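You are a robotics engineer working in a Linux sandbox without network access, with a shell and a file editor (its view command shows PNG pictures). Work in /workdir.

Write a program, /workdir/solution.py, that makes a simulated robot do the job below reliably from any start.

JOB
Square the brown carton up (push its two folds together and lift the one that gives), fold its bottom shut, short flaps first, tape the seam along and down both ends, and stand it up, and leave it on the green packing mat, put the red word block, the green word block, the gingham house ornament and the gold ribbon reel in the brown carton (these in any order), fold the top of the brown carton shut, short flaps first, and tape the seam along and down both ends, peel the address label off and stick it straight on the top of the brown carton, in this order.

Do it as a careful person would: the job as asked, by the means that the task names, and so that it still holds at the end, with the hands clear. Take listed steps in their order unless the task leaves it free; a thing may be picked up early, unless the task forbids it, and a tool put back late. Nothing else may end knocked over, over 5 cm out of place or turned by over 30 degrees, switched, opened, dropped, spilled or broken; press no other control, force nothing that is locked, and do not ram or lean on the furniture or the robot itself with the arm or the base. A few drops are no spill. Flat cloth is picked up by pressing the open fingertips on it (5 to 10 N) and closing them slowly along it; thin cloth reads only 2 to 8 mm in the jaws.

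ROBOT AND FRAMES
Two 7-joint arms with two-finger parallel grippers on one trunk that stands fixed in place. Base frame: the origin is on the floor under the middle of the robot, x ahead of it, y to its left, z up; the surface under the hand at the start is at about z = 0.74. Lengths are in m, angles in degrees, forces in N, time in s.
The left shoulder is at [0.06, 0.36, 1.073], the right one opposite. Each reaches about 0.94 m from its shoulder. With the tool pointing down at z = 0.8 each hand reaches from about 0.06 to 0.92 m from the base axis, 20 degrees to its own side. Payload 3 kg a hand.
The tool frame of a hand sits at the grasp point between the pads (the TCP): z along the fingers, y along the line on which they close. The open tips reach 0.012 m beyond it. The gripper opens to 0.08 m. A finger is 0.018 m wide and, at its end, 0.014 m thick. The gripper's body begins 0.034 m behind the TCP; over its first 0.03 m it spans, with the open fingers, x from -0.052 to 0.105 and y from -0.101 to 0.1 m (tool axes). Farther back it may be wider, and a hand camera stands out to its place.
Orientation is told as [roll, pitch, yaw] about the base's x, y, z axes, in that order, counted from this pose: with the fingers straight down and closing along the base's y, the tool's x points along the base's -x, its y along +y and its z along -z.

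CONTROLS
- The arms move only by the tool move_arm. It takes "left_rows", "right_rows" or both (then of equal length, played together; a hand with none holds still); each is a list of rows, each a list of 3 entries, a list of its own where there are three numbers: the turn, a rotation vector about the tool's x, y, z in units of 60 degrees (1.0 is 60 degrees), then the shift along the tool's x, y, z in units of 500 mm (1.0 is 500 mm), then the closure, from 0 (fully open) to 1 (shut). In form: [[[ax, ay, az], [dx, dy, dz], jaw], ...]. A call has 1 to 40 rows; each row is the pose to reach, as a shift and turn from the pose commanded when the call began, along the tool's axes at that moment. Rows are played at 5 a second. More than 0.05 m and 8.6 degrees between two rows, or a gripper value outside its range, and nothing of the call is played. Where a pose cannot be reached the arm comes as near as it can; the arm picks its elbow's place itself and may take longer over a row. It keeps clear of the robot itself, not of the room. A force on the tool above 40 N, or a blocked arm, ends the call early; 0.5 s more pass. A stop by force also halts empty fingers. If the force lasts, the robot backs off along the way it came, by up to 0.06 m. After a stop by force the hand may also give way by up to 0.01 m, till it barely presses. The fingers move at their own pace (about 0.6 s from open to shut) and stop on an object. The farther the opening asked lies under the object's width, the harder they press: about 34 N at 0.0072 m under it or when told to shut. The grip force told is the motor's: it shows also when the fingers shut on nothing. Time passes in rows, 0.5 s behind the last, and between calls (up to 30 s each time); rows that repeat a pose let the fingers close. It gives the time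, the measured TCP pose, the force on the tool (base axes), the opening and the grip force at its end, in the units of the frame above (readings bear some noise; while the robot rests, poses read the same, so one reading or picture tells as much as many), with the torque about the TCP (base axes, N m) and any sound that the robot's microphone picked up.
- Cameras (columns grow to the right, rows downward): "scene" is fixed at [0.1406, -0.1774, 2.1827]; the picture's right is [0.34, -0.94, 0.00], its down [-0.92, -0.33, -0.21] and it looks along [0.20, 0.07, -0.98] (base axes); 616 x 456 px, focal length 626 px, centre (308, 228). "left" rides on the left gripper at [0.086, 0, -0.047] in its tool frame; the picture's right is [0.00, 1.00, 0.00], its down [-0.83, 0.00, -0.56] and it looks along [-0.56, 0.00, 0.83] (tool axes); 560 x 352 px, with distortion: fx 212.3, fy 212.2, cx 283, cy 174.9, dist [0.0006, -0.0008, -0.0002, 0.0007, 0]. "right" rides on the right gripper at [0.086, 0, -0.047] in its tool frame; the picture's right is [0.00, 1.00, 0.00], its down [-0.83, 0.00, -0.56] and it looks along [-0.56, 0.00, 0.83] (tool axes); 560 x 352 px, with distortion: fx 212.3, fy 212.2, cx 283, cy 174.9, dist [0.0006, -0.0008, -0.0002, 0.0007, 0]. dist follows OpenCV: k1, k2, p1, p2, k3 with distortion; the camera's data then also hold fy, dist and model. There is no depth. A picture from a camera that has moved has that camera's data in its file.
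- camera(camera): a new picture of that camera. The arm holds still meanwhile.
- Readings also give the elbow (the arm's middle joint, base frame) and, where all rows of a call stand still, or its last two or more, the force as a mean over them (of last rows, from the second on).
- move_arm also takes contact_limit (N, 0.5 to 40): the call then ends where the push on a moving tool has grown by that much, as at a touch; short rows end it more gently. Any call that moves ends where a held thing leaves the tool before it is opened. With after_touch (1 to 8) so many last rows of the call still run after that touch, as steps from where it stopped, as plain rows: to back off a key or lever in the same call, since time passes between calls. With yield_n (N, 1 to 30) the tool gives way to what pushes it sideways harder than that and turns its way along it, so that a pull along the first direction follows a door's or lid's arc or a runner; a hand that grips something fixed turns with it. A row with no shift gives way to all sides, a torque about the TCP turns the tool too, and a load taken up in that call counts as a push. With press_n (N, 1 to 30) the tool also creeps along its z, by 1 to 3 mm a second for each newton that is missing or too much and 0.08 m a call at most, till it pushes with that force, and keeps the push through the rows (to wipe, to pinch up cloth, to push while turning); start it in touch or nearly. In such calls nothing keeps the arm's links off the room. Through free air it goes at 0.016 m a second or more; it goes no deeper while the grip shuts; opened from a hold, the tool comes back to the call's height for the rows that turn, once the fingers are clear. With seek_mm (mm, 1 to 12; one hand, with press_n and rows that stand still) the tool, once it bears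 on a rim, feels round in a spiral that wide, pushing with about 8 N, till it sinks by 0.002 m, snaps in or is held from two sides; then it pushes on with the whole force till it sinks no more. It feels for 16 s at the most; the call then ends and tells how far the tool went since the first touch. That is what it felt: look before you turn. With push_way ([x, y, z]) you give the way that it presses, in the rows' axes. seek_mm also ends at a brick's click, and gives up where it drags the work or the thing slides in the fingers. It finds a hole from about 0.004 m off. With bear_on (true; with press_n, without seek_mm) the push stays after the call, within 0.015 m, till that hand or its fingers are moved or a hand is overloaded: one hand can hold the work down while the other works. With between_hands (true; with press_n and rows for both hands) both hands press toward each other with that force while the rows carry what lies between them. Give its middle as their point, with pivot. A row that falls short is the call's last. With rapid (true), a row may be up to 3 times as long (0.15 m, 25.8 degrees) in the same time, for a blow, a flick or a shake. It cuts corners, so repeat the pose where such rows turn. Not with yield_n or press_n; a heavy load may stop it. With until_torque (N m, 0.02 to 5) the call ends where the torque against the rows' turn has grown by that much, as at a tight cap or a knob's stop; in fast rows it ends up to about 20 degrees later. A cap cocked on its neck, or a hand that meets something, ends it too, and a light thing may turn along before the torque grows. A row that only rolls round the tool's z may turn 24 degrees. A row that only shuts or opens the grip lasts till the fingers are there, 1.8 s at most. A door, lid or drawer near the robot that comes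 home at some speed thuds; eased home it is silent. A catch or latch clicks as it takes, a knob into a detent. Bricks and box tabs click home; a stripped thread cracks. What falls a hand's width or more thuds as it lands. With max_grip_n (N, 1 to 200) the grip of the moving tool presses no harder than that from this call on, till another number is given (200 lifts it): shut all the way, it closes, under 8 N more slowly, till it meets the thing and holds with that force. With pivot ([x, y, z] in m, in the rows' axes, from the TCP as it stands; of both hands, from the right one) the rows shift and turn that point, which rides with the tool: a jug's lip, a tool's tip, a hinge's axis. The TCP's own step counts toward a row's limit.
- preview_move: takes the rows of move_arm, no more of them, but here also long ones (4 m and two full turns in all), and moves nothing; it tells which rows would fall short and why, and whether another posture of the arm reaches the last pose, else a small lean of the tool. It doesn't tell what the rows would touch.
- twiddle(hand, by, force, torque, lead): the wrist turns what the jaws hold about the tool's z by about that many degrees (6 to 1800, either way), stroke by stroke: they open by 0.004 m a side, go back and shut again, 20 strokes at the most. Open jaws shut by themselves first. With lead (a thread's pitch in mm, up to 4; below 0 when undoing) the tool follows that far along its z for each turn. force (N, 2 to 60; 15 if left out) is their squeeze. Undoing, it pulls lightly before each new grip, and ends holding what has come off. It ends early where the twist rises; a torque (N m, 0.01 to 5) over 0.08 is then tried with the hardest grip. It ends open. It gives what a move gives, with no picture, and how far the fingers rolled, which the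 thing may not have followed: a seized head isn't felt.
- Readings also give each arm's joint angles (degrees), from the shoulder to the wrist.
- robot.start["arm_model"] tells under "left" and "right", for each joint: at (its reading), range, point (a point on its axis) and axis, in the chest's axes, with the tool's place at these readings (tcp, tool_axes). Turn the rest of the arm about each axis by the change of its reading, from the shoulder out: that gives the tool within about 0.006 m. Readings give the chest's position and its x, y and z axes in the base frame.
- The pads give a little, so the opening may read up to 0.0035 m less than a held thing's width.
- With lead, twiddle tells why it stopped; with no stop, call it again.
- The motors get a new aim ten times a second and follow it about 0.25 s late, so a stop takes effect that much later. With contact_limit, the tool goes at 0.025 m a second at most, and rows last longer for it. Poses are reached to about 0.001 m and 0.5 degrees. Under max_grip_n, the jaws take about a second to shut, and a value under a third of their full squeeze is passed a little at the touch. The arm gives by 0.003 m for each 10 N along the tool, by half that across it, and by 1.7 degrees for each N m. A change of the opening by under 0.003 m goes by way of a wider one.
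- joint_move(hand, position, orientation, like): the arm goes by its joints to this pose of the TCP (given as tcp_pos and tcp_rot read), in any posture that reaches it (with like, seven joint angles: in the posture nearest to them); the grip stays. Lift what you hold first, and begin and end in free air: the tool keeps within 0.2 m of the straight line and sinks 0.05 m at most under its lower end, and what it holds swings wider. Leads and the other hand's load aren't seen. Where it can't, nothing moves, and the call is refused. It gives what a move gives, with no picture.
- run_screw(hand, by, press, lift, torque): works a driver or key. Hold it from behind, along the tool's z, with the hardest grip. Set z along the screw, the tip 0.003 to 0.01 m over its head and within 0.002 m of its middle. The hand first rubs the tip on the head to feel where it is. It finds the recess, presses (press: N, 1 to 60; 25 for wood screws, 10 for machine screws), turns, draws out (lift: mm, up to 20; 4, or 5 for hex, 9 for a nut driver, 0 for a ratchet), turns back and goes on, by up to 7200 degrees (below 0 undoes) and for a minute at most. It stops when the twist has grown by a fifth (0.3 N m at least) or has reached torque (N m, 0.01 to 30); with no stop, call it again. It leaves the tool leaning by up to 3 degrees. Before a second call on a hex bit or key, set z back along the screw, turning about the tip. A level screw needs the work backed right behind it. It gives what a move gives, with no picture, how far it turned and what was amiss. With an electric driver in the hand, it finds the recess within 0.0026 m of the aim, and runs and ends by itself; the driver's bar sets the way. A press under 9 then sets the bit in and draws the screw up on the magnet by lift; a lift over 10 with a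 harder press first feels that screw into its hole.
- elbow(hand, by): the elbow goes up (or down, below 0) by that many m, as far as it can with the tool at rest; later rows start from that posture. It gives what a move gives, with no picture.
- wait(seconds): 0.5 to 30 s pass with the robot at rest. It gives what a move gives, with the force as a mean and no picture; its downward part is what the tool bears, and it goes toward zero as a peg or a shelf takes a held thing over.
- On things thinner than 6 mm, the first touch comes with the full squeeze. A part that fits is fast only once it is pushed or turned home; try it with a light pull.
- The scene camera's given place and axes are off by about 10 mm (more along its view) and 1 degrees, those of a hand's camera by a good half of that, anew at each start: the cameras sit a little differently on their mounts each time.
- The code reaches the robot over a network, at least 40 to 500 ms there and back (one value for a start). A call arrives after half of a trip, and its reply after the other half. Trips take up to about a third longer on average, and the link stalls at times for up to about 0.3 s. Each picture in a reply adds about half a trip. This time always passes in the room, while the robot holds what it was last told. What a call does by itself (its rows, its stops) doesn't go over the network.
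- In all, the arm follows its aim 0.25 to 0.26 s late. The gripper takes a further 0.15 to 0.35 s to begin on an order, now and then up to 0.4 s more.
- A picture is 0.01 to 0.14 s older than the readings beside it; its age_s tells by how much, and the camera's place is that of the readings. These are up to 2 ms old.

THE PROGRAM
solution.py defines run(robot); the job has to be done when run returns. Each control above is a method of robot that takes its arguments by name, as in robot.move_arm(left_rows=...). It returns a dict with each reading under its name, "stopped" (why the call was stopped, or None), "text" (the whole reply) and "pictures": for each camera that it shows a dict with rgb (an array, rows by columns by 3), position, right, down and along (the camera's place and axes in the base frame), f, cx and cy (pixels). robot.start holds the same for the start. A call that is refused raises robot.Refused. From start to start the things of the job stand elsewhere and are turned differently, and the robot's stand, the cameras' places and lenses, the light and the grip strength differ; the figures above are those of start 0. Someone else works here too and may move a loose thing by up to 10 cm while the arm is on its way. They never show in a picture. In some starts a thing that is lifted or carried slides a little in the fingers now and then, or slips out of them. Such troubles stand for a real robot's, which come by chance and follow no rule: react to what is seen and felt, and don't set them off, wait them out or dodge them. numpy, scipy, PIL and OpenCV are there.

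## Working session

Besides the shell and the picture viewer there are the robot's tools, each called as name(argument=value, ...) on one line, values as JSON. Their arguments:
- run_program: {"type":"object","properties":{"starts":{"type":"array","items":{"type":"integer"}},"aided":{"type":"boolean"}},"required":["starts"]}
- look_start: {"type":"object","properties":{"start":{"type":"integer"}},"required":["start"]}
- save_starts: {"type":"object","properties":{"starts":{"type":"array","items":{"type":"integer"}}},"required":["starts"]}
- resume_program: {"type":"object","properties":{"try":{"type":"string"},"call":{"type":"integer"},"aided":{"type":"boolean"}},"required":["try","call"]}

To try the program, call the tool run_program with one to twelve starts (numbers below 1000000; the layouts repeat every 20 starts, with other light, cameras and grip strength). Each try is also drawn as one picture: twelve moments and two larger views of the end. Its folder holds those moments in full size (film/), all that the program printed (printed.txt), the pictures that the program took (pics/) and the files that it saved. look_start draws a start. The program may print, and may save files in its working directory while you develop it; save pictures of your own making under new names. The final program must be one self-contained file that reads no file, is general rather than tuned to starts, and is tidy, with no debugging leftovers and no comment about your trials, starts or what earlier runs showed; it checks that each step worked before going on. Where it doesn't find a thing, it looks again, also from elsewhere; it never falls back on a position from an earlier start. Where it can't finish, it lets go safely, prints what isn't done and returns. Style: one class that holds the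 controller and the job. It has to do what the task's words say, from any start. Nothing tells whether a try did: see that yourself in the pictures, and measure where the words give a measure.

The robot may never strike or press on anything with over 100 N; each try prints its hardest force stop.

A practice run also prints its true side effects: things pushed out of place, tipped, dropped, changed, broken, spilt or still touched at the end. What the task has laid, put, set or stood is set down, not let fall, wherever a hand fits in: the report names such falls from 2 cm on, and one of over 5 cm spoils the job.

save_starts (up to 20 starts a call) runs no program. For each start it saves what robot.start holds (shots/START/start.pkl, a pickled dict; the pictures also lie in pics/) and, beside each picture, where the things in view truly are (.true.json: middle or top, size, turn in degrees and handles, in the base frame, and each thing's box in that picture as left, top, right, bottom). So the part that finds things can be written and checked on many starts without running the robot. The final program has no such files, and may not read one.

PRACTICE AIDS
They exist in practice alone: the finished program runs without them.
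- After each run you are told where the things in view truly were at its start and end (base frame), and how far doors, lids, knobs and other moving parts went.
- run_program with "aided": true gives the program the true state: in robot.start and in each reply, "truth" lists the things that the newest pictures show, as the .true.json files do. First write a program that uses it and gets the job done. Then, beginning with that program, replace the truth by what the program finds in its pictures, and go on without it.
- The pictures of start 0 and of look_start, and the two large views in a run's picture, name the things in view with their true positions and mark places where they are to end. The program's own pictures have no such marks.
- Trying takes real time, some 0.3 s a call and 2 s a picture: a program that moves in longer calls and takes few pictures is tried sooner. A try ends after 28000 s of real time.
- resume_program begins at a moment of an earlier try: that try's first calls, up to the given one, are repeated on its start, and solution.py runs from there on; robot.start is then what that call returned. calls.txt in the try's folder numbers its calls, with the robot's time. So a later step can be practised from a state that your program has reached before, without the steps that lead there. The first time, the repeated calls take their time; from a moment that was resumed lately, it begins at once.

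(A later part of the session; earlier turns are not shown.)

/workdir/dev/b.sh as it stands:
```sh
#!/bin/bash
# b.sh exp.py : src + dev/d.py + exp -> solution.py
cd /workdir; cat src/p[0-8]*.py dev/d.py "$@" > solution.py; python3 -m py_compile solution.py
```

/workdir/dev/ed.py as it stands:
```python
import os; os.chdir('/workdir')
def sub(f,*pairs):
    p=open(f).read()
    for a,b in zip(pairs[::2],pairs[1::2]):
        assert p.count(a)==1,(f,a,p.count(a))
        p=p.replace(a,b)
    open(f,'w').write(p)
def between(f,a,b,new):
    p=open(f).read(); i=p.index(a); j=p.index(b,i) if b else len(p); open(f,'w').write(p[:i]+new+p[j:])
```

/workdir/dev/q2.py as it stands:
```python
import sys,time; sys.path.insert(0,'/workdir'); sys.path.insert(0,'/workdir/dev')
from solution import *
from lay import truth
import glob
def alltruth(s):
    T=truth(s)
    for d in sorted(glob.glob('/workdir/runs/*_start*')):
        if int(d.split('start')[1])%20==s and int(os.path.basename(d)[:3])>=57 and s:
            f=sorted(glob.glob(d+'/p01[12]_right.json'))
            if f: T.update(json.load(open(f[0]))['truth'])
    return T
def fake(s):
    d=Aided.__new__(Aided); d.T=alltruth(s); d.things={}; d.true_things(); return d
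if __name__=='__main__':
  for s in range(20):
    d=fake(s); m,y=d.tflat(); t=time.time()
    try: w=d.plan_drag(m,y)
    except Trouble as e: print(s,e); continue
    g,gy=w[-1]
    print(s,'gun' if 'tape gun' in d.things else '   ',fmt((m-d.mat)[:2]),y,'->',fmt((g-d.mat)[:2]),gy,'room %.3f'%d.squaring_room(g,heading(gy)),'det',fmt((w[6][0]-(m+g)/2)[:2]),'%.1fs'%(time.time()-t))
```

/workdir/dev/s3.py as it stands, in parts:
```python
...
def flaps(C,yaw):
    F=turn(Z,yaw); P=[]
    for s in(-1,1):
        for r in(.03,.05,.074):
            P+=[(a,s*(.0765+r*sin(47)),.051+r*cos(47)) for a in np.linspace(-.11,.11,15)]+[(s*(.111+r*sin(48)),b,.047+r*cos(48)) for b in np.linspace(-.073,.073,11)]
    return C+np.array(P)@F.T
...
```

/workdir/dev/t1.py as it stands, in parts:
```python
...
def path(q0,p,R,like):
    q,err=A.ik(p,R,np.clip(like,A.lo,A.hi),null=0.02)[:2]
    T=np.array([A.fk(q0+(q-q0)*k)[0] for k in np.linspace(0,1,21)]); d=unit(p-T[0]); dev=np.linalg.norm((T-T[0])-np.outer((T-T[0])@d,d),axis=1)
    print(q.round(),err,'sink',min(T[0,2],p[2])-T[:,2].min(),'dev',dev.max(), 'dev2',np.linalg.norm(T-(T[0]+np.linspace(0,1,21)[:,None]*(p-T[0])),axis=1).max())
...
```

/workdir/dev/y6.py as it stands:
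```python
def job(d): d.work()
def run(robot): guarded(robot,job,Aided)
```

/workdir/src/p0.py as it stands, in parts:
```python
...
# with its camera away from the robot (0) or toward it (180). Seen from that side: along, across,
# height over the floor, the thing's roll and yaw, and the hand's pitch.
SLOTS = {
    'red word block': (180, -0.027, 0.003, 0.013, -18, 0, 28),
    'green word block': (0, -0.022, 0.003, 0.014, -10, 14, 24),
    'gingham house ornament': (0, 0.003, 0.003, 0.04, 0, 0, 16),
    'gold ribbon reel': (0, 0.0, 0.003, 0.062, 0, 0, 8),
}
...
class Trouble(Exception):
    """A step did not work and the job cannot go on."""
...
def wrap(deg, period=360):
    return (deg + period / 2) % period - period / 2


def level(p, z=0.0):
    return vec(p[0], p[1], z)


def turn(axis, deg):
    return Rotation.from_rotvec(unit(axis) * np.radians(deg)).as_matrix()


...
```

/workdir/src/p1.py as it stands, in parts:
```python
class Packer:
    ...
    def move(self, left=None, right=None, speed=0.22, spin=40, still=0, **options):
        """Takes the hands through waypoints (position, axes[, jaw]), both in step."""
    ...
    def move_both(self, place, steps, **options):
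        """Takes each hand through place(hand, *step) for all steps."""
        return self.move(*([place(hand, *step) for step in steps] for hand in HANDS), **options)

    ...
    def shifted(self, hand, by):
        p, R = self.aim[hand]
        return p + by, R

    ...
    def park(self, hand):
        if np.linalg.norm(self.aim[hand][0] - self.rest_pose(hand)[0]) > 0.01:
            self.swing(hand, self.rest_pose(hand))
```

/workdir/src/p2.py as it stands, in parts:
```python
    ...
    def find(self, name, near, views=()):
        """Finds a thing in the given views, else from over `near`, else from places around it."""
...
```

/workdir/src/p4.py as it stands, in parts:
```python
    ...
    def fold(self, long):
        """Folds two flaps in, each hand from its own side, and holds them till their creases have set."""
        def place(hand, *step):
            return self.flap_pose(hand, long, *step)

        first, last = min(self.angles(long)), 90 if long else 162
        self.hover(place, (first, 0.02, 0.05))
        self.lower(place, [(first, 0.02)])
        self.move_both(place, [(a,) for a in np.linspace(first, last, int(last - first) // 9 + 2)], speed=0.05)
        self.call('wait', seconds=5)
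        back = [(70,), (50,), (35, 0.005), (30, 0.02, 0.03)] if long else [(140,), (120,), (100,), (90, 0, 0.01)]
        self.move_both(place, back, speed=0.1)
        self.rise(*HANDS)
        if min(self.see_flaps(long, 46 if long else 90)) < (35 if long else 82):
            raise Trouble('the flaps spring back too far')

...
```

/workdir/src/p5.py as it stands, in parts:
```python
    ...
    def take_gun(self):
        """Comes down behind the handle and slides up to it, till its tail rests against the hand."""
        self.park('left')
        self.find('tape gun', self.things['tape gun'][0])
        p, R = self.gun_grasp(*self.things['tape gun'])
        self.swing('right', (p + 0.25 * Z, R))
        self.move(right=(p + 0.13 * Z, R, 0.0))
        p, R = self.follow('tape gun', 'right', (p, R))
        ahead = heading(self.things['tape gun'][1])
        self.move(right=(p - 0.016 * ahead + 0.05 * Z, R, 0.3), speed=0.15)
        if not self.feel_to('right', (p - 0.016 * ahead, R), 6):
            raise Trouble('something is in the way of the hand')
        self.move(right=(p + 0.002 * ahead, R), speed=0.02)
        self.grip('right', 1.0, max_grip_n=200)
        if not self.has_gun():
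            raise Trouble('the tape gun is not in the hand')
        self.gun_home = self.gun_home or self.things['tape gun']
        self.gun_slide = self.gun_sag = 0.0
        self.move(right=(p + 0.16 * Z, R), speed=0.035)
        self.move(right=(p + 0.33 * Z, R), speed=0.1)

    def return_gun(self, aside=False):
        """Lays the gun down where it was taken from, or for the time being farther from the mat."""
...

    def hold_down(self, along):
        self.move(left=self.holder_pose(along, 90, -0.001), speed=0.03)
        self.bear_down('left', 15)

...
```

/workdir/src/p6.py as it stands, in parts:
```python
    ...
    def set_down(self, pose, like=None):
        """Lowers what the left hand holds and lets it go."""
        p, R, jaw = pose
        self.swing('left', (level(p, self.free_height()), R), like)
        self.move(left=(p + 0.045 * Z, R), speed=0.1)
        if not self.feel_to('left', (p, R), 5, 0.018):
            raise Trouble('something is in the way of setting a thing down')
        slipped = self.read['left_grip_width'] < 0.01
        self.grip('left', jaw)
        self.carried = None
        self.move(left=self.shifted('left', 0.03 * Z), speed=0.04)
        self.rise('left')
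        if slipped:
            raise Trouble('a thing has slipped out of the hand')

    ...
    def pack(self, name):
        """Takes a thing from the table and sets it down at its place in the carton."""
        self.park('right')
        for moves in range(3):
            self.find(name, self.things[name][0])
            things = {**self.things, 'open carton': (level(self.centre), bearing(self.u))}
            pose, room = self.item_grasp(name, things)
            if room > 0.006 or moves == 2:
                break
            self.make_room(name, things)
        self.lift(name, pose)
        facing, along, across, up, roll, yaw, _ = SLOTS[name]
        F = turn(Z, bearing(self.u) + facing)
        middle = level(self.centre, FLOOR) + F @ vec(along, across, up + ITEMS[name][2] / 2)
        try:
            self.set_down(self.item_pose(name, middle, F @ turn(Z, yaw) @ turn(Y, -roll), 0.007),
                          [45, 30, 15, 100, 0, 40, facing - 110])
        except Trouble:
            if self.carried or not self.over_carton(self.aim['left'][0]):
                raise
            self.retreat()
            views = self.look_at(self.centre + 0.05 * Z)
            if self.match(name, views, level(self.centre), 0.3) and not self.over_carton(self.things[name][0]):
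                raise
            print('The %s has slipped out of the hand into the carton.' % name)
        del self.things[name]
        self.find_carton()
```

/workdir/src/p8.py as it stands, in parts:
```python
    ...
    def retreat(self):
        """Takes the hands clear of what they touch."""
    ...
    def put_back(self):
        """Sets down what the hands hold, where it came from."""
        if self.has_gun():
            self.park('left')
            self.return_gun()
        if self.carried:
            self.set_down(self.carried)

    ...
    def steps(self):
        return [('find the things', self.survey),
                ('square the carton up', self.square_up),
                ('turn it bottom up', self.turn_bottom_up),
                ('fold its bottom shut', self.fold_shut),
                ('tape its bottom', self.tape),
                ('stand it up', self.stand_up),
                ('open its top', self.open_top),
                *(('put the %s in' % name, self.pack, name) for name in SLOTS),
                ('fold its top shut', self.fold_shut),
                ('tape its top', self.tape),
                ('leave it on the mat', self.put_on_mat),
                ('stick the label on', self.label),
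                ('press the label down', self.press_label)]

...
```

```bash
cd /workdir; python3 - <<'EOF'
import sys
sys.path.insert(0,'dev')
from ed import *
sub('src/p0.py',
"""# height over the floor, the thing's roll and yaw, and the hand's pitch.""",
"""# height over the floor, the thing's roll and yaw, how far each finger opens, and the hand's pitch.""",
"(180, -0.027, 0.003, 0.013, -18, 0, 28)", "(180, -0.027, 0.003, 0.013, -18, 0, 0.007, 28)",
"(0, -0.022, 0.003, 0.014, -10, 14, 24)", "(0, -0.022, 0.003, 0.017, -10, 14, 0.003, 24)",
"(0, 0.003, 0.003, 0.04, 0, 0, 16)", "(0, 0.003, 0.003, 0.04, 0, 0, 0.007, 16)",
"(0, 0.0, 0.003, 0.062, 0, 0, 8)", "(0, 0.0, 0.003, 0.062, 0, 0, 0.007, 8)")
sub('src/p6.py',
"facing, along, across, up, roll, yaw, _ = SLOTS[name]", "facing, along, across, up, roll, yaw, gap, _ = SLOTS[name]",
"turn(Y, -roll), 0.007),", "turn(Y, -roll), gap),",
"""        slipped = self.read['left_grip_width'] < 0.01
""",
"""        if self.read['stopped']:
            self.move(left=self.shifted('left', 0.0015 * Z))
        slipped = self.read['left_grip_width'] < 0.01
""")
sub('src/p4.py',
"""        self.move_both(place, [(a,) for a in np.linspace(first, last, int(last - first) // 9 + 2)], speed=0.05)
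""",
"""        sweep = [(a,) for a in np.linspace(first, last, int(last - first) // 9 + 2)]
        if long and self.move_both(place, sweep[:-4], speed=0.05, contact_limit=14)['stopped']:
            raise Trouble('the long flaps catch on a short one')
        self.move_both(place, sweep[-4:] if long else sweep, speed=0.05)
""")
sub('src/p5.py',
"""        self.park('left')
        self.return_gun()
        self.flaps.update""",
"""        self.park('left')
        try:
            self.return_gun()
        except Trouble as trouble:
            print('The tape gun is not back yet, because %s.' % trouble)
            self.retreat()
            self.put_back()
        self.flaps.update""",
"""    def hold_down(self, along):""",
"""    def tidy_gun(self):
        \"\"\"Lays the gun back if it has come to lie elsewhere.\"\"\"
        if self.gun_home:
            self.find('tape gun', self.things['tape gun'][0])
            (place, yaw), (home, home_yaw) = self.things['tape gun'], self.gun_home
            if np.linalg.norm(level(place - home)) > 0.02 or abs(wrap(yaw - home_yaw)) > 8:
                self.take_gun()
                self.return_gun()
            self.gun_home = None

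    def hold_down(self, along):""")
sub('src/p8.py',
"""                ('stand it up', self.stand_up),""",
"""                ('put the tape gun back', self.tidy_gun),
                ('stand it up', self.stand_up),""",
"""                ('press the label down', self.press_label)]""",
"""                ('press the label down', self.press_label),
                ('put the tape gun back', self.tidy_gun)]""")
EOF
cat src/p2.py src/p3.py src/p7.py; grep -n "gun_home\|aside" src/*.py
```

```text
    # ---------------------------------------------------------------- seeing

    def picture(self, hand):
        """A view of a hand's camera: its place and maps of the cues by which things are found."""
        shot = self.call('camera', camera=hand)['pictures'][hand]
        lens = np.array([[shot['f'], 0, shot['cx']], [0, shot['fy'], shot['cy']], [0, 0, 1]])
        rgb = cv2.undistort(shot['rgb'], lens, vec(*shot['dist']))
        log = np.log(blur(rgb.astype(np.float32), 0.6) + 6)
        red, yellow, light = log[..., 0] - log[..., 1], log[..., 1] - log[..., 2], log[..., 1]
        wood = (abs(red - 0.25) < 0.2) & (abs(yellow - 0.34) < 0.16)
        if wood.any():
            red, yellow, light = (part - np.median(part[wood]) for part in (red, yellow, light))
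        across, down = (cv2.Sobel(log, cv2.CV_32F, k, 1 - k) / 8 for k in (1, 0))
        xx, yy, xy = ((a * b).sum(axis=2) for a, b in ((across, across), (down, down), (across, down)))
        pale = ramp(yellow, -0.06, -0.18)
        maps = {
            'green': ramp(red, -0.12, -0.5) * ramp(yellow - red, -0.02, 0.12),
            'red': ramp(red, 0.08, 0.55) * ramp(yellow, 0.02, -0.12),
            'pale': pale * ramp(red, -0.55, -0.35),
            'foreign': np.maximum(pale, ramp(red, -0.12, -0.4)),
            'white': pale * ramp(light, -0.15, 0.3) * ramp(red, -0.5, -0.35) * ramp(red, 0.15, 0),
            'orange': red + yellow,
            'dark': ramp(light, -0.2, -0.8),
            'bright': ramp(light, -1.1, 0.5),
            'busy': ramp(np.sqrt(np.maximum(blur(light ** 2, 3) - blur(light, 3) ** 2, 0)), 0.08, 0.2),
            'edge cos': (xx - yy) / (xx + yy + 0.004),
            'edge sin': 2 * xy / (xx + yy + 0.004),
        }
        rows, columns = np.indices(light.shape)
        aside = abs(columns - shot['cx'])
        fingers = (rows > 228) & (aside > 45) & (aside < 130 + rows - 228) | (rows > 325)
        view = {cue: np.where(fingers & (self.jaw[hand] == 0), 0, image).astype(np.float32)
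                for cue, image in {**maps, 'seen': 1}.items()}
        view.update({key: shot[key] for key in ('f', 'fy', 'cx', 'cy')}, hand=hand,
                    given=(vec(*shot['position']), np.column_stack([shot[k] for k in ('right', 'down', 'along')])))
        return self.mounted(view, self.mount[hand])

    @staticmethod
    def mounted(view, error):
        """The view with its camera's given place corrected by a shift and a turn."""
        eye, camera = view['given']
        view.update(eye=eye + camera @ error[:3], axes=camera @ Rotation.from_rotvec(error[3:]).as_matrix())
        return view

    @staticmethod
    def rate(views, model, place, yaw, step, shifts=np.zeros((1, 3))):
        """How well the model matches the views, for each shift of its place."""
        total, count = np.zeros((2, len(shifts)))
        for view in views:
            seen = sample(view, 'seen', level(place, TABLE + 0.04) + shifts, 12) ** 4
            count += seen
            sigma = round(max(0.6, 0.55 * step * view['f'] / np.linalg.norm(view['eye'] - level(place, TABLE))), 1)
            for cue, points, weights in model(view, place, yaw, max(step, 0.002)):
                if len(points):
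                    total += seen * (sample(view, cue, points + shifts[:, None], sigma) @ weights)
        return total / np.maximum(count, 1)

    def fit(self, views, model, place, yaw, reach, swing, radius, step=0.006):
        """Searches place and yaw, from coarse to fine; returns them with the score of the match."""
        while True:
            count, notch = int(np.ceil(reach / step)), np.degrees(step / radius)
            shifts = np.array([(x, y, 0) for x in range(-count, count + 1) for y in range(-count, count + 1)]) * step
            yaws = yaw + notch * np.arange(-np.ceil(swing / notch), np.ceil(swing / notch) + 1)
            scores = np.array([self.rate(views, model, place, angle, step, shifts) for angle in yaws])
            k, j = np.unravel_index(scores.argmax(), scores.shape)
            place, yaw = place + shifts[j], wrap(yaws[k])
            if step < 0.0008:
                return place, yaw, scores[k, j]
            reach, swing, step = 1.3 * step, min(swing, 1.3 * notch), step / 3

    @staticmethod
    def mat_model(view, place, yaw, gap):
        points, _, outward = outline(view, place, yaw, MAT, TABLE, 0.02)
        return contrast('green', points, outward, gap, 1)

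    @staticmethod
    def flat_model(view, place, yaw, gap):
        shape = box(-FLAT_L / 2, FLAT_L / 2, -FLAT_W / 2, FLAT_W / 2)
        points, ways, outward = outline(view, place, yaw, shape, TABLE + 0.007, 0.02)
        u, v = heading(yaw), heading(yaw + 90)
        slots = level(place + u * (SLOT - FLAT_L / 2), TABLE + 0.01) + np.outer(np.r_[-12:-5, 6:13] * 0.0097, v)
        return (edges(view, points, ways, 1) + contrast('foreign', points, outward, gap, -0.5)
                + area('foreign', points - 0.03 * outward, -1) + edges(view, slots, v, 0.3)
                + area('dark', slots, 0.4) + area('dark', np.vstack([slots + 0.012 * u, slots - 0.012 * u]), -0.4))

    @staticmethod
    def item_model(name, fallen=False):
        """A thing to pack, with its pattern up or, if it has fallen, with a plain side up."""
        length, width, height = ITEMS[name]
        shape = (ring(0.027) if 'reel' in name else HOUSE if 'house' in name
                 else box(-length / 2, length / 2, -width / 2, width / 2))

        def model(view, place, yaw, gap):
            top = TABLE + height
            points, ways, outward = outline(view, place, yaw, shape, top, 0.006, TABLE if 'block' in name else None)
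            inner = outline(view, place, yaw, np.array(shape) * 0.5, top, 0.008)[0]
            probes = edges(view, points, ways, 0.5)
            if 'block' in name:
                colour, other = ('red', 'green') if 'red' in name else ('green', 'red')
                if fallen:
                    return (probes + contrast(colour, points, outward, gap, 2.5)
                            + area(colour, points + 0.012 * outward, -4))
                light, dark = (level(place, top) + 0.0125 * np.array(squares) @ turn(Z, yaw).T for squares in (
                    [(x, 0, 0) for x in (-2, 0, 2)], [(x, y, 0) for x in (-3, -1, 1, 3) for y in (-1, 1)]))
                return (probes + contrast(colour, points, outward, gap, 0.8) + area(colour, dark, 0.5)
                        + area(colour, light, -0.5) + area(other, dark, -1.5)
                        + area('bright', light, 1.5) + area('bright', dark, -1.5))
            probes += contrast('pale', points, outward, gap, 1)
            if 'reel' in name:
                return (probes + area('white', points - 0.0045 * outward, 0.7)
                        + area('busy' if fallen else 'foreign', inner, -1))
            return (probes + area('red', inner, -1.5) + area('green', inner, -1)
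                    + area('busy', inner, 0.5) + area('pale', inner, 0.4))
        return model

    @staticmethod
    def gun_model(view, place, yaw, gap):
        probes = []
        for shape, top, foot in ((box(-0.048, 0.073, -0.01, 0.01), 0.042, TABLE + 0.016),
                                 (ring(0.036, 0.13, 0.026), 0.054, None)):
            points, _, outward = outline(view, place, yaw, shape, TABLE + top, 0.006, foot)
            probes += contrast('red', points, outward, gap, 0.5)
        return probes

    @staticmethod
    def label_model(view, place, yaw, gap):
        """The label on its feeder; the yaw runs from its free end to the feeder."""
        points, ways, outward = outline(view, place, yaw, LABEL, LABEL_HEIGHT, 0.006)
        feeder = outline(view, place, yaw, box(0, 0.085, -0.045, 0.045), LABEL_HEIGHT, 0.015)[0][:-6]
        return contrast('white', points, outward, gap, 1) + edges(view, points, ways, 0.4) + area('dark', feeder, 0.5)

    def carton_faces(self, flaps):
        """The corners of the carton's walls and flaps, in its own frame, its working end up."""
        faces = []
        for (long, hand), angle in flaps.items():
            inward, along = -SIDE[hand] * (Y if long else X), (X if long else Y)
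            half, out, hinge = (HALF_L, HALF_W, LONG_HINGE) if long else (HALF_W, HALF_L, SHORT_HINGE)
            foot, middle = (Z * z - inward * (out - BOARD / 2) for z in (-self.depth, hinge))
            tip = middle + FLAP * (Z * cos(angle) + inward * sin(angle))
            for a, b, reach in ((foot, middle, half - 0.001), (middle, tip, half - (0.003 if long else 0.006))):
                faces.append([a - along * reach, a + along * reach, b + along * reach, b - along * reach])
        if self.depth == SHUT_END:
            faces.append([(x, y, -self.depth) for x, y in box(-HALF_L, HALF_L, -HALF_W, HALF_W)])
        return np.array(faces) @ turn(X, -90 if self.centre[2] == LYING else 0).T + Z * self.centre[2]

    def carton_model(self, flaps):
        shape = self.carton_faces(flaps)

        def model(view, place, yaw, gap):
            faces = shape @ turn(Z, yaw).T + level(place)
            points, ways = along_rims(faces, 0.01)
            inner = along_rims(0.8 * faces + 0.2 * faces.mean(axis=1, keepdims=True), 0.02)[0]
            free = unhidden(view['eye'], points, faces)
            inner = inner[unhidden(view['eye'], inner, faces)]
            return edges(view, points[free], ways[free], free.sum() / 250) + area('foreign', inner, -0.7)
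        return model

    def calibrate(self, views, middle, yaw):
        """Finds how the cameras really sit, from the mat's rim where the flat carton leaves it free."""
        rim, _, outward = outline(None, np.zeros(3), 0, MAT, TABLE, 0.004)
        local = abs((self.mat + rim - middle) @ turn(Z, yaw))
        free = (local[:, 0] > FLAT_L / 2 + 0.015) | (local[:, 1] > FLAT_W / 2 + 0.015)
        steps = np.arange(-0.016, 0.0161, 0.0005)
        marks = []
        for view in views:
            strips = (self.mat + rim)[:, None] + steps[:, None] * outward[:, None]
            green = sample(view, 'green', strips)
            good = (free & (green[:, :6].min(axis=1) > 0.6) & (green[:, -6:].max(axis=1) < 0.2)
                    & (sample(view, 'seen', strips).min(axis=1) > 0.99) & (abs(np.diff(green)).sum(axis=1) < 1.3))
            found = self.mat + rim + outward * (steps[0] + 0.0005 * (green.sum(axis=1, keepdims=True) - 0.5))
            marks.append((view, (found[good] - view['eye']) @ view['axes'], good))

        def misses(x):
            parts = [x[:12] * np.tile([0.1] * 3 + [0.05] * 3, 2)]
            for view, rays, good in marks:
                self.mounted(view, x[:6] if view['hand'] == 'left' else x[6:12])
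                rays = rays @ view['axes'].T
                spots = view['eye'] + rays * (TABLE - view['eye'][2]) / rays[:, 2:]
                off = (spots - level(x[12:14])) @ turn(Z, np.degrees(x[14])) - rim[good]
                parts.append((off * outward[good]).sum(axis=1) - x[15])
            return np.concatenate(parts)

        x = np.r_[self.mount['left'], self.mount['right'], self.mat[:2], 0, 0]
        for scale in (0.003, 0.0005):
            x = optimize.least_squares(misses, x, loss='cauchy', f_scale=scale, x_scale=0.01).x
        self.mount, self.mat = {'left': x[:6], 'right': x[6:12]}, level(x[12:14])
        return np.median(abs(misses(x)))

    def look(self, hand, eye, target):
        self.swing(hand, view_pose(eye, target, Y))
        return self.picture(hand)

    def survey(self):
        """Looks over the table with both hands, calibrates their cameras and finds all things."""
        def around(hand, yaw, x, y, z):
            out = -SIDE[hand] * Y
            return view_pose(self.mat + X * x + out * y + Z * (TABLE + z),
                             self.mat + X * 0.02 + out * (y - 0.11) + Z * TABLE, heading(90 + SIDE[hand] * yaw))

        for hand, y in zip(HANDS, (0.09, -0.37)):
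            self.swing(hand, view_pose(vec(0.42, y, 1.2), vec(0.51, 0.85 * y - 0.02, TABLE), Y))
        views = [self.picture(hand) for hand in HANDS]
        self.mat, _, score = self.fit(views, self.mat_model, vec(0.52, -0.16, 0), 0, 0.16, 0, 0.2, 0.01)
        if score < 0.08:
            raise Trouble('the packing mat is not seen')
        flat = self.fit(views, self.flat_model, self.mat, 0, 0.18, 180, 0.2, 0.01)[:2]
        for step in ((70, -0.02, 0.27, 0.36), (0, -0.12, 0.19, 0.34), (-70, 0.04, 0.2, 0.38)):
            self.move_both(around, [step])
            views += [self.picture(hand) for hand in HANDS]
        if min(self.calibrate(views, *flat) for _ in range(2)) > 0.001:
            raise Trouble('the views of the packing mat do not agree')
        for hand in HANDS:
            self.park(hand)
        self.find('tape gun', self.mat + vec(-0.04, -0.34, 0), views[1::6])
        for name in ('label feeder', *ITEMS):
            self.find(name, self.mat + vec(0.1, 0.32, 0), views[0::2])

    def match(self, name, views, near, reach):
        """Notes where a thing is near a place, if the views show it there; tells whether they do."""
        least = {'tape gun': 0.45, 'label feeder': 0.95}.get(name, 1.1)
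        if name == 'tape gun':
            place, yaw, score = self.fit(views, self.gun_model, near, 0, reach, 70, 0.12)
        elif name == 'label feeder':
            place, yaw, score = self.fit(views, self.label_model, near, 0, reach, 70, 0.05)
        else:
            swing = 0 if 'reel' in name else 180 if 'house' in name else 90
            place, yaw, score = self.fit(views, self.item_model(name), near, 0, reach, swing, 0.04)
            if score <= least and self.tries > 1:
                least = 1.3
                place, yaw, score = self.fit(views, self.item_model(name, fallen=True), near, 0, reach, swing, 0.04)
        if score > least:
            self.things[name] = place, yaw
        return score > least

    def find(self, name, near, views=()):
        """Finds a thing in the given views, else from over `near`, else from places around it."""
        if views and self.match(name, views, near, 0.26):
            return
        hand = 'right' if name == 'tape gun' else 'left'
        for x, y in ((0, 0), (-0.1, 0.06), (0.1, -0.06), (-0.1, -0.14), (0.1, 0.1), (0, -0.3)):
            target = level(near + vec(x + 0.07 * (hand == 'right'), -y * SIDE[hand], 0), TABLE)
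            eye = vec(np.clip(target[0] - 0.03, 0.33, 0.55), np.clip(target[1] + 0.3 * SIDE[hand], -0.38, 0.38)
                      - 0.3 * SIDE[hand], max(TABLE + 0.32, self.free_height() + 0.06))
            if self.match(name, [self.look(hand, eye, target)], level(target), 0.2):
                return
        raise Trouble('the %s is not seen' % name)

    def follow(self, name, hand, pose):
        """Looks once more from where the hand is, and moves a pose along with the thing."""
        place, yaw = self.things[name]
        if self.match(name, [self.picture(hand)], place, 0.12):
            twist = 0 if 'reel' in name else wrap(self.things[name][1] - yaw, 180)
< truncated lines 253-297 >
...-------------------------- squaring

    @staticmethod
    def fold_pose(hand, u, angle, radius=0.148):
        """A hand's pose, from the flat carton's middle, with the end walls raised by `angle`.

        The left fingers are the stop at the left fold. They push the carton along as the
        right fold comes up, and take their fold up a little to make room for the camera.
        """
        slide = np.interp(angle, [8, 78], [0, 0.09])
        if hand == 'left':
            R = leaning(u, np.interp(angle, [46, 86], [0, 38]))
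            lift = np.interp(angle, [40, 86], [0, 0.036])
            tip = u * (slide - FLAT_L / 2 + lift / 12) + Z * (TABLE + 0.003 + lift)
            return tip - tip_edge(R, u), R, 0.65
        R = leaning(-u, 10, camera=1)
        hinge = u * (slide + FLAT_L / 2 - SLOT) + Z * (TABLE + 0.003)
        return hinge + radius * (u * cos(angle) + Z * sin(angle)) - tip_edge(R, -u), R, 0.65

    def flat_room(self, middles, yaw, far):
        """How near the flat carton comes to things, to the line x = far or to the table's edge."""
        steps = np.linspace(-0.5, 0.5, 25)
        rim = np.array([(a * FLAT_L, b * FLAT_W, TABLE) for k in steps
                        for a, b in ((k, -0.5), (k, 0.5), (-0.5, k), (0.5, k))])
        points = middles[..., None, :] + rim @ turn(Z, yaw).T
        return np.minimum.reduce([clearance(points, self.things), far - points[..., 0].max(axis=-1),
                                  middles[..., 0] - self.mat[0] + 0.1])

    def plan_drag(self, middle, yaw):
        """Waypoints (middle, yaw) to the place with most room for squaring."""
        far = max(self.mat[0] + 0.25, middle[0] + (FLAT_L * abs(cos(yaw)) + FLAT_W * abs(sin(yaw))) / 2 + 0.006)
        spots = self.mat + np.array([(x, y, 0) for x in np.arange(-0.06, 0.11, 0.01)
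                                     for y in np.arange(-0.12, 0.09, 0.01)])
        goals = []
        for goal_yaw in range(-120, -69, 5):
            room = np.minimum(self.flat_room(spots, goal_yaw, far) + 0.01,
                              self.squaring_room(spots, heading(goal_yaw)))
            cost = (0.0001 * abs(goal_yaw + 90) + 0.03 * np.linalg.norm(spots - self.mat + 0.03 * Y, axis=1)
                    + 0.1 * np.maximum(0.47 - spots[:, 0], 0) - np.minimum(room, self.berth + 0.01))
            twist = np.degrees(np.arctan2(spots[:, 1] + 0.34, spots[:, 0] - 0.06)) - goal_yaw
            reach = np.linalg.norm(spots + 0.233 * heading(goal_yaw) - level(SHOULDER['right']), axis=1)
            cost += 0.003 * np.maximum(twist - 136, 0) + 0.5 * np.maximum(0.315 - reach, 0)
            goals += [(cost[k], spots[k], yaw + wrap(goal_yaw - yaw)) for k in np.argsort(cost)[:100]]
        need = min(self.flat_room(middle, yaw, far) - 0.002, 0.01)
        detours = np.array(sorted(((x, y, 0) for x in np.arange(-0.1, 0.101, 0.02)
                                   for y in np.arange(-0.1, 0.101, 0.02)), key=np.linalg.norm))
        for _, goal, goal_yaw in sorted(goals, key=lambda g: g[0]):
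            def way(k, detour):
                return middle + (goal - middle) * k + detour * sin(180 * k), yaw + (goal_yaw - yaw) * k
            free = detours
            for k in np.linspace(1, 0, 13):
                if len(free):
                    free = free[self.flat_room(*way(k, free), far) >= need]
            if len(free):
                return [way(k, free[0]) for k in np.linspace(0, 1, 13)]
        raise Trouble('there is no room to square the carton')

    def squaring_room(self, middles, u):
        points = []
        for hand in HANDS:
            p, R, jaw = self.fold_pose(hand, u, 2)
            points.append(hand_points(p + u * SIDE[hand] * 0.012, R, jaw))
            points += [hand_points(*self.fold_pose(hand, u, angle)) for angle in (25, 50, 70, 86)]
        return clearance(middles[..., None, :] + np.vstack(points), self.things)

    def drag_flat(self, way):
        """Slides the flat carton along the waypoints under the open fingertips of both hands."""
        mean = (way[0][1] + way[-1][1]) / 2

        def place(hand, middle, yaw, z):
            wrist = yaw - mean + wrap(mean + 90 - 60 * SIDE[hand], 180) + 60 * SIDE[hand]
            return level(middle + SIDE[hand] * 0.115 * heading(yaw + stagger), z), turn(Z, wrist) @ DOWN, 0.0

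        costs = {}
        for stagger in (-45, -30, -15, 0, 15, 30, 45):
            poses = [place(hand, *step, TABLE + 0.02) for hand in HANDS for step in way]
            near = min(np.linalg.norm(level(p - SHOULDER['right'])) for p, _, _ in poses)
            room = clearance(np.vstack([hand_points(*pose) for pose in poses]), self.things)
            askew = max(abs(wrap(yaw + stagger + 90)) for _, yaw in way)
            costs[stagger] = 0.0002 * askew + 0.5 * max(0.34 - near, 0) - min(room, 0.012)
        stagger = min(costs, key=costs.get)
        self.hover(place, (*way[0], TABLE + 0.032))
        depth = {}
        for hand in HANDS:
            if self.feel_to(hand, place(hand, *way[0], TABLE + 0.015), 3):
                raise Trouble('the flat carton is not under the hand')
            depth[hand] = self.pose(hand)[0][2] - 0.0015
        self.move_both(lambda hand, middle, yaw: place(hand, middle, yaw, depth[hand]), way, speed=0.06, spin=15)
        self.rise(*HANDS)

    def square_up(self):
        self.centre = None
        middle, yaw = self.find_flat()
        for _ in range(5):
            way = self.plan_drag(middle, yaw)
            goal, goal_yaw = way[-1]
            room = self.squaring_room(goal, heading(goal_yaw))
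            if room < self.berth - 0.002 and not self.gun_home:
                self.take_gun()
                self.return_gun(aside=True)
            elif (np.linalg.norm(goal - middle) < 0.035 and abs(wrap(goal_yaw - yaw)) < 12
                  and self.squaring_room(middle, heading(yaw)) > min(room - 0.004, self.berth)):
                break
            else:
                self.drag_flat(way)
            middle, yaw = self.find_flat()
        self.raise_walls(middle, heading(yaw))
        self.find_carton()

    def raise_walls(self, middle, u):
        """Pushes the folds together, lifts the right one and bends the creases past square."""
        def place(hand, angle, radius=SLOT, out=0.0, up=0.0):
            p, R, jaw = self.fold_pose(hand, u, angle, radius)
            return middle + p + u * SIDE[hand] * out + Z * up, R, jaw

        self.hover(place, (2, SLOT, 0.012, 0.03))
        self.lower(place, [(2, SLOT, 0.012)])
        self.move_both(place, [(2,)], speed=0.03, still=3)
        radius, angle = SLOT, 2.0
        for _ in range(14):
            push = self.force('right') @ u
            if push > 13.5:
                break
            radius -= np.clip((15 - push) * 0.0005, 0.0005, 0.003)
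            self.move(right=place('right', angle, radius), speed=0.03, still=3)
        else:
            raise Trouble('the folds of the flat carton were not felt')

        hands = HANDS
        while angle < 150:
            push = self.force('right') @ (u * cos(angle) + Z * sin(angle))
            if angle > 120 and self.force('right') @ (u * sin(angle) - Z * cos(angle)) > 6:
                break
            radius += np.clip((push - np.interp(angle, [10, 30, 65, 80, 92, 125], [16, 12, 12, 17, 15, 4])) * 0.0003,
                              -0.002, 0.002)
            if not 0.125 < radius < 0.165:
                raise Trouble('the fold slipped off the fingertips')
            angle += 2 if angle < 14 or angle > 126 else 4
            self.move(**{hand: place(hand, angle, radius) for hand in hands}, speed=0.04, still=3)
            if angle >= 86 and len(hands) == 2:
                hands = ('right',)
                self.move(left=self.shifted('left', -0.012 * u), speed=0.02)
                p, R = self.aim['left']
                self.move(left=[(p + 0.06 * Z - 0.03 * u, R), (p + 0.2 * Z - 0.18 * u, leaning(u, 10))], speed=0.15)
                self.move(right=self.aim['right'], still=3)
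        self.move(right=[place('right', a, radius + out) for a, out in
                         ((angle - 8, 0.001), (115, 0.002), (100, 0.005), (90, 0.012), (85, 0.06))], speed=0.06)
        self.u = u
        self.centre = level(middle + u * (0.09 - FLAT_L / 2 + HALF_L), LYING)
        self.rise(*HANDS)


    # ------------------------------------------------------------- labelling

    @staticmethod
    def pinch(ahead):
        """The left hand's axes for holding the label, with its far end lying `ahead`."""
        return axes(ahead * cos(55) - Z * sin(55), np.cross(ahead, Z))

    def peel_label(self):
        """Pinches the label's free end, one finger under it, and draws it off the feeder."""
        self.park('right')
        self.find('label feeder', self.things['label feeder'][0])
        place, yaw = self.things['label feeder']
        ahead = heading(yaw)
        R = self.pinch(ahead)
        p = level(place - 0.027 * ahead, LABEL_HEIGHT + 0.003) - 0.012 * R[:, 2]
        self.swing('left', (p - 0.05 * ahead + 0.14 * Z, R),
                   [60, 38, -30, 120, 120, 16, -10] if yaw < -10 else [40, 35, -15, 110, -70, 28, -155])
        p, R = self.follow('label feeder', 'left', (p, R))
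        self.move(left=(p - 0.05 * ahead, R, 0.6), speed=0.1)
        if not self.feel_to('left', (p, R), 6, 0.005):
            raise Trouble('something is in the way of the hand')
        self.move(left=(p + 0.005 * Z, R, 0.75), still=3)
        p = p + 0.011 * Z + 0.002 * ahead
        self.move(left=(p, R, 0.87), still=3)
        self.move(left=(p + 0.001 * Z, R, 1.0), still=4, max_grip_n=200)
        self.carried = p, R, 0.6
        self.move(left=self.shifted('left', -0.1 * R[:, 2]), speed=0.025)
        self.move(left=self.shifted('left', 0.1 * Z))

    def label_offset(self):
        """How the hand must shift and turn, in its own axes, to make up for how the label sits in it."""
        p, R = self.aim['left']
        middle = p + 0.043 * R[:, 2]
        flat = vec(-0.043, 0, LABEL_HEIGHT), axes(X, -Y)
        for eye in (0.16 * self.u + 0.14 * Z, 0.13 * self.u + 0.17 * Z - 0.05 * X):
            view = reframed(self.look('right', middle + eye, middle), (p, R), flat)
            place, yaw, score = self.fit([view], self.label_model, np.zeros(3), 0, 0.02, 25, 0.05, 0.004)
            if score > 0.55:
                T = turn(Z, -yaw)
                return flat[1].T @ (T @ (flat[0] - place) - flat[0]), flat[1].T @ T @ flat[1]
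        self.carried = None
        raise Trouble('the label is not in the hand')

    def lay_label(self):
        """Lays the label on the top beside the seam; the right hand pins it while the left one lets go."""
        def place(angle, up=0.0):
            reach = np.interp(angle, [12, 55], [0.071, 0.076])
            tip = middle + 0.048 * self.u + reach * (Z * sin(angle) - self.u * cos(angle))
            return tip - 0.012 * R[:, 2] + R @ shift + Z * up, R @ twist

        middle = self.centre - 0.034 * np.cross(Z, self.u) + SHUT_END * Z
        R, shift, twist = self.pinch(self.u), np.zeros(3), np.eye(3)
        self.swing('left', place(55, 0.1), [53, 35, -12, 105, 86, 37, -27])
        self.move(left=place(55, 0.03), speed=0.1)
        shift, twist = self.label_offset()
        self.park('right')
        self.move(left=[place(55, 0.015), place(55)], speed=0.03, still=2)
        self.move(left=[place(angle) for angle in np.linspace(55, 12, 7)], speed=0.02, still=2)

        R = leaning(-self.u, 40)
        p = middle + 0.042 * self.u - tip_edge(R, -Z)
        self.swing('right', (p + 0.1 * self.u + 0.14 * Z, R))
        self.move(right=[(p + 0.04 * self.u + 0.04 * Z, R, 0.85), (p + 0.01 * Z, R)], speed=0.08)
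        self.move(right=(p - 0.008 * Z, R), contact_limit=4)
        self.bear_down('right', 6)
        self.grip('left', 0.8)
        self.carried = None
        self.move(left=self.shifted('left', -0.045 * self.u), speed=0.01)
        self.move(right=(p + 0.02 * Z, R), speed=0.03)
        self.rise(*HANDS)

    def label_on_top(self):
        """The label's middle and yaw on the carton's top, or None."""
        top = self.centre + SHUT_END * Z
        for attempt in range(2):
            views = [reframed(view, (top, DOWN), (level(top, LABEL_HEIGHT), DOWN))
                     for view in self.look_at(top, attempt)]
            place, yaw, score = self.fit(views, self.label_model, level(top), bearing(self.u), 0.09, 45, 0.05)
            if score > 0.7:
                return level(place, top[2]), yaw
        return None

    def press_label(self):
        found = self.label_on_top()
        if not found:  # It may still cling to the finger.
            self.park('right')
            self.grip('left', 1.0, max_grip_n=200)
            self.lay_label()
            raise Trouble('the label was not on the carton')
        middle, yaw = found
        R = leaning(heading(yaw), 8)
        self.park('right')
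        spots = [middle + heading(yaw) * along - tip_edge(R, -Z) for along in np.linspace(0.036, -0.036, 6)]
        self.swing('left', (spots[0] + 0.1 * Z, R))
        for p in spots:
            self.move(left=(p + 0.01 * Z, R, 0.72), speed=0.1)
            self.move(left=(p - 0.008 * Z, R), contact_limit=6)
            self.move(left=(p + 0.01 * Z, R), speed=0.05)
        self.rise('left')
        if abs(wrap(yaw - bearing(self.u))) > 6:
            raise Trouble('the label is askew')

    def label(self):
        if not self.carried:
            self.peel_label()
        self.lay_label()
src/p0.py:179:            aside = np.hypot(np.maximum(dx, 0), np.maximum(dy, 0)) + np.minimum(np.maximum(dx, dy), 0)
src/p0.py:180:            least = np.minimum(least, np.maximum(aside - radius, points[..., 2] - TABLE - height))
src/p1.py:16:        self.gun_home = self.gun_weight = self.gun_width = None
src/p2.py:30:        aside = abs(columns - shot['cx'])
src/p2.py:31:        fingers = (rows > 228) & (aside > 45) & (aside < 130 + rows - 228) | (rows > 325)
src/p2.py:260:        back, aside, up = ((0.12, 0.17, 0.25), (0.02, 0.2, 0.3), (0.16, 0.14, 0.32))[attempt]
src/p2.py:261:        return [self.look(hand, target + vec(-back, -SIDE[hand] * aside, up), target)
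src/p3.py:99:            if room < self.berth - 0.002 and not self.gun_home:
src/p3.py:101:                self.return_gun(aside=True)
src/p5.py:50:        self.gun_home = self.gun_home or self.things['tape gun']
src/p5.py:55:    def return_gun(self, aside=False):
src/p5.py:57:        place, yaw = self.gun_home
src/p5.py:58:        if aside:
src/p5.py:61:        if self.gun_sag:  # Hanging nose down, a handle that was prised aside comes back into line.
src/p5.py:71:        self.things['tape gun'], self.gun_home = (place, yaw), self.gun_home if aside else None
src/p5.py:77:        if self.gun_home:
src/p5.py:79:            (place, yaw), (home, home_yaw) = self.things['tape gun'], self.gun_home
src/p5.py:83:            self.gun_home = None
```

```bash
cd /workdir; python3 - <<'EOF'
import sys
sys.path.insert(0,'dev')
from ed import *
sub('src/p4.py', "speed=0.05, contact_limit=14)", "contact_limit=10 + 5 * self.tries)")
EOF
dev/b.sh dev/y6.py; cd dev; OMP_NUM_THREADS=1 timeout 100 python3 m4.py 5 19 14 7 2>&1 | tail -12; cd ..; cat src/p[0-9].py > solution.py; cp solution.py final_v2.py; rm -rf src_bak12; cp -r src src_bak12; python3 -m pyflakes solution.py; awk 'length>120' solution.py; python3 -c "import ast;ast.parse(open('solution.py').read())"
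```

```text
  File "/workdir/dev/m4.py", line 31, in <module>
    report(None,[int(a) for a in sys.argv[1:]] or range(20))
    ~~~~~~^^^^^^^^^^^^^^^^^^^^^^^^^^^^^^^^^^^^^^^^^^^^^^^^^^
  File "/workdir/dev/mock.py", line 58, in report
    with mp.Pool(2) as p: R=p.map(one,list(lays))
                            ~~~~~^^^^^^^^^^^^^^^^
    return self._map_async(func, iterable, mapstar, chunksize).get()
           ~~~~~~~~~~~~~~~~~~~~~~~~~~~~~~~~~~~~~~~~~~~~~~~~~~~~~~~^^
    raise self._value
KeyError: 'stopped'
python3.13: No module named pyflakes
```

```bash
cd /workdir; cat dev/mock.py | head -50; cat dev/m4.py | head -30
```

```text
import sys; sys.path.insert(0,'/workdir'); sys.path.insert(0,'/workdir/dev')
import kin
from solution import *
from q2 import alltruth
K=np.linspace(0,1,8)[:,None]
def links(h,q):
    t,R,P,A=kin.ARM[h].fk(q); e=P[1]+A[2]*np.sign(A[2]@(P[3]-P[1]))*0.316; f=P[4]-A[4]*np.sign(A[4]@(P[4]-P[3]))*0.3
    segs=[(P[1],P[1]+(e-P[1])*0.8),(P[3]-0.05*A[3],P[3]+0.05*A[3]),(f,P[4]),(P[4]-0.04*A[5],P[4]+0.04*A[5]),(t-R[:,2]*0.12,t-R[:,2]*0.25)]
    return np.vstack([a+K*(b-a) for a,b in segs])
BOX=np.array([(x,y,z) for x in(-.025,.025) for y in np.linspace(-.102,.102,9) for z in(-.037,-.1)])
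class Mock(Packer):
    def __init__(s,lay):
        s.T=alltruth(lay); s.things={}; Dev.true_things(s); s.sounds=''; s.centre=None
        if 'tape gun' not in s.things: s.things['tape gun']=(s.mat+vec(-0.04,-0.32,0),5)
        s.qs={h:kin.ARM[h].q0.copy() for h in HANDS}; s.aim={h:s.rest_pose(h) for h in HANDS}; s.jaw={h:0. for h in HANDS}; s.read={}
        s.rep={}; s.stage('init'); s.skip=()
        for h in HANDS: s.swing(h,s.aim[h])
    def stage(s,n): 
        s.cur=s.rep.setdefault(n,dict(m=99,c=1,a=1,hh=1))
        if n!='init' and n[0]!='+': s.park('left'); s.park('right')
    def pose(s,h): return s.aim[h]
    def force(s,h): return s.u*SIDE[h]*5
    def check(s,hs):
        c=s.cur
        for h in hs:
            q,err,m,P=kin.ARM[h].ik(*s.aim[h],s.qs[h],it=10,null=0.1)
            if err>0.002: q,err,m,P=kin.ARM[h].ik(*s.aim[h],q,it=40,null=0.1)
            s.qs[h]=q; m=m if err<0.002 else -err*1000
            if m<c['m']: c['m']=m; c['q']=h[0]+str(np.round(q).astype(int).tolist())+fmt(s.aim[h][0])+str([(f.name,f.lineno) for f in traceback.extract_stack() if 'solution' in f.filename and f.name not in('move','swing','move_one','move_both','work','look','hover')][-2:])
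            pts=hand_points(*s.aim[h],s.jaw[h])
            for k,v in s.things.items():
                if k in s.skip: continue
                d=clearance(pts,{k:v})
                if d<c['c']: c['c']=d; c['w']=h[0]+':'+k.split()[-1]+(str([f.lineno for f in traceback.extract_stack() if 'solution' in f.filename][-5:-1])+fmt(s.aim[h][0]) if -0.01<d<0.007 else '')
            d=pts[:len(HAND_HULL),2].min()-TABLE
            if d<c['c']: c['c']=d; c['w']=h[0]+':table'
        c['a']=min(c['a'],np.linalg.norm(links('left',s.qs['left'])[:,None]-links('right',s.qs['right'])[None],axis=-1).min())
        a,b=[np.vstack([hand_points(*s.aim[h],s.jaw[h]),s.aim[h][0]+BOX@s.aim[h][1].T]) for h in HANDS]
        c['hh']=min(c['hh'],np.linalg.norm(a[:,None]-b[None],axis=-1).min())
    def play(s,rows,opt):
        n=len(next(iter(rows.values())))
        for i in sorted(set(range(2,n,3))|{n-1}):
            for h in rows: s.aim[h],s.jaw[h]=rows[h][i][:2],rows[h][i][2]
            s.check(rows)
        return {'stopped':'x' if 'contact_limit' in opt else None}
    class robot:
        class Refused(Exception): pass
    def call(s,control,**a):
        if control=='joint_move':
            h=a['hand']; R=Rotation.from_euler('xyz',a['orientation'],degrees=True).as_matrix()@DOWN
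from mock import *
import mock
class M(Mock):
    def __init__(s,l):
        s.flaps={(a,h):0 for a in (LONG,SHORT) for h in HANDS}; s.depth=OPEN_END; s.gun_home=s.carried=None; s.blocked=[]; s.tries=1; s.berth=BERTH; s.gun_slide=s.gun_sag=0.
        super().__init__(l); s.read={'right_joint angles':None,'left_grip_width':0.04,'right_grip_width':0.022}; s.flat=Aided.tflat(s)
    def stage(s,n): s.cur=s.rep.setdefault(n,dict(m=99,c=1,a=1,hh=1))
    def picture(s,h): return {'eye':Z,'axes':np.eye(3)}
    def match(s,*a): return True
    def find_flat(s): s.look_at(level(s.mat,TABLE+0.08)); return s.flat
    def drag_flat(s,way): s.touch=True; super().drag_flat(way); s.touch=False; s.flat=way[-1]
    touch=False
    def play(s,rows,opt): super().play(rows,opt); return {'stopped':'x' if s.touch and 'contact_limit' in opt else None}
    def force(s,h): return (s.u if s.centre is not None else heading(s.flat[1]))*SIDE[h]*14
    def raise_walls(s,m,u):
        s.hover(lambda h,a:(lambda p,R,j:(m+p,R,j))(*s.fold_pose(h,u,a)),(2,)); s.u=u; s.centre=level(m+u*(0.09-FLAT_L/2+HALF_L),LYING); s.rise(*HANDS)
    def find_carton(s,*a):
        c=s.cur; s.stage('look'); s.look_at(s.centre+0.05*Z); s.cur=c; return []
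    def shows_tape(s,v): return True
    def fit(s,*a): return np.zeros(3),0,1
    def label_on_top(s): s.look_at(s.centre+0.05*Z); return s.centre+SHUT_END*Z-0.034*X,-90
    def run_roller(s,pose,normal,gain,offset,stations,push):
        s.gun_sag=6; s.move(right=[pose(x,offset-0.008) for x in stations]); return offset-0.008
    def persist(s,step,*a):
        if step==s.survey: return
        s.skip=a or {'tape':('tape gun',),'label':('label feeder',)}.get(step.__name__,())
        s.stage(step.__name__[:7]+(a[0][:3] if a else str(int(s.depth==SHUT_END)))); step(*a)
def one(l):
    m=M(l); m.work(); return m.rep
mock.one=one
```

```bash
cd /workdir; sed -i "s/s.read={'right_joint angles':None,/s.read={'stopped':'x','right_joint angles':None,/" dev/m4.py; dev/b.sh dev/y6.py; cd dev; OMP_NUM_THREADS=1 timeout 100 python3 m4.py 5 19 2>&1 | tail -12 | cut -c1-200; cd ..; cp final_v2.py solution.py; cat src/p[0-9].py | cmp - solution.py
```

```text
stand_u0 joint 5:1 19:3 r[16, 10, -3, 152, 128, 26, -208][0.46,-0.258,0.822][('roll_over', 974), ('carry', 933)] | clr 19:15l:block 5:17l:feeder | arm 5:234 | hand 5:148
open_to1 joint 5:29 19:29 r[-3, 5, 6, 145, 26, 33, -19][0.516,-0.322,0.885][('open_top', 1508), ('spread', 1007)] | clr 5:22r:gun 19:44l:block | arm 19:198 | hand 5:31
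packred  joint 5:32 19:35 r[-19, -24, 0, 142, 0, 62, -19][0.45,-0.495,1.08][('park', 452), ('joint_move', 394)] | clr 5:15l:ornament 19:15l:feeder | arm 19:392 | hand 19:168
packgre  joint 5:2 19:35 l[-1, -25, 5, 172, 37, 45, 46][0.329,0.295,0.901][('pack', 1369), ('lift', 1307)] | clr 19:18l:ornament 5:50l:table | arm 19:263 | hand 19:171
packgin  joint 19:27 5:32 l[28, 2, -5, 147, -31, 31, -74][0.482,0.202,0.89][('pack', 1369), ('lift', 1307)] | clr 19:21l:reel 5:28l:feeder | arm 19:298 | hand 19:161
packgol  joint 5:10 19:35 l[33, -8, -1, 164, -13, 30, -40][0.347,0.184,0.867][('pack', 1369), ('lift', 1307)] | clr 19:18l:feeder 5:59l:table | arm 19:308 | hand 19:162
fold_sh1 joint 5:7 19:7 r[8, -29, 8, 167, 18, 29, -35][0.418,-0.266,0.978][('carry', 939), ('rise', 429)] | clr 19:25l:feeder 5:38l:feeder | arm 5:134 | hand 5:23
tape1    joint 5:14 19:15 r[-17, -14, -5, 160, 26, 24, -64][0.447,-0.507,0.943][('return_gun', 1129), ('rise', 429)] | clr 5:32r:table 19:32r:table | arm 5:164 | hand 5:75
put_on_1 joint 5:6 19:6 r[11, -30, 1, 168, 13, 29, -33][0.418,-0.276,0.978][('carry', 924), ('joint_move', 394)] | clr 19:26l:feeder 5:38l:feeder | arm 5:258 | hand 5:163
label1   joint 19:15 5:24 l[23, 8, 7, 124, -50, 26, -194][0.607,0.058,1.022][('label', 1491), ('peel_label', 1414)] | clr 5:59l:table 19:59l:table | arm 5:205 | hand 5:18
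press_l1 joint 5:29 19:34 r[-6, -22, 5, 145, 34, 64, -32][0.462,-0.289,1.058][('look_at', 714), ('joint_move', 394)] | clr 19:129l:feeder 5:130l:table | arm 5:286 | hand 5:108
tidy_gu1 joint 5:29 19:31 l[11, -27, 0, 145, 0, 62, 11][0.45,0.285,1.08][('park', 452), ('joint_move', 394)] | clr 5:252l:feeder 19:252l:feeder | arm 19:615 | hand 19:576
```

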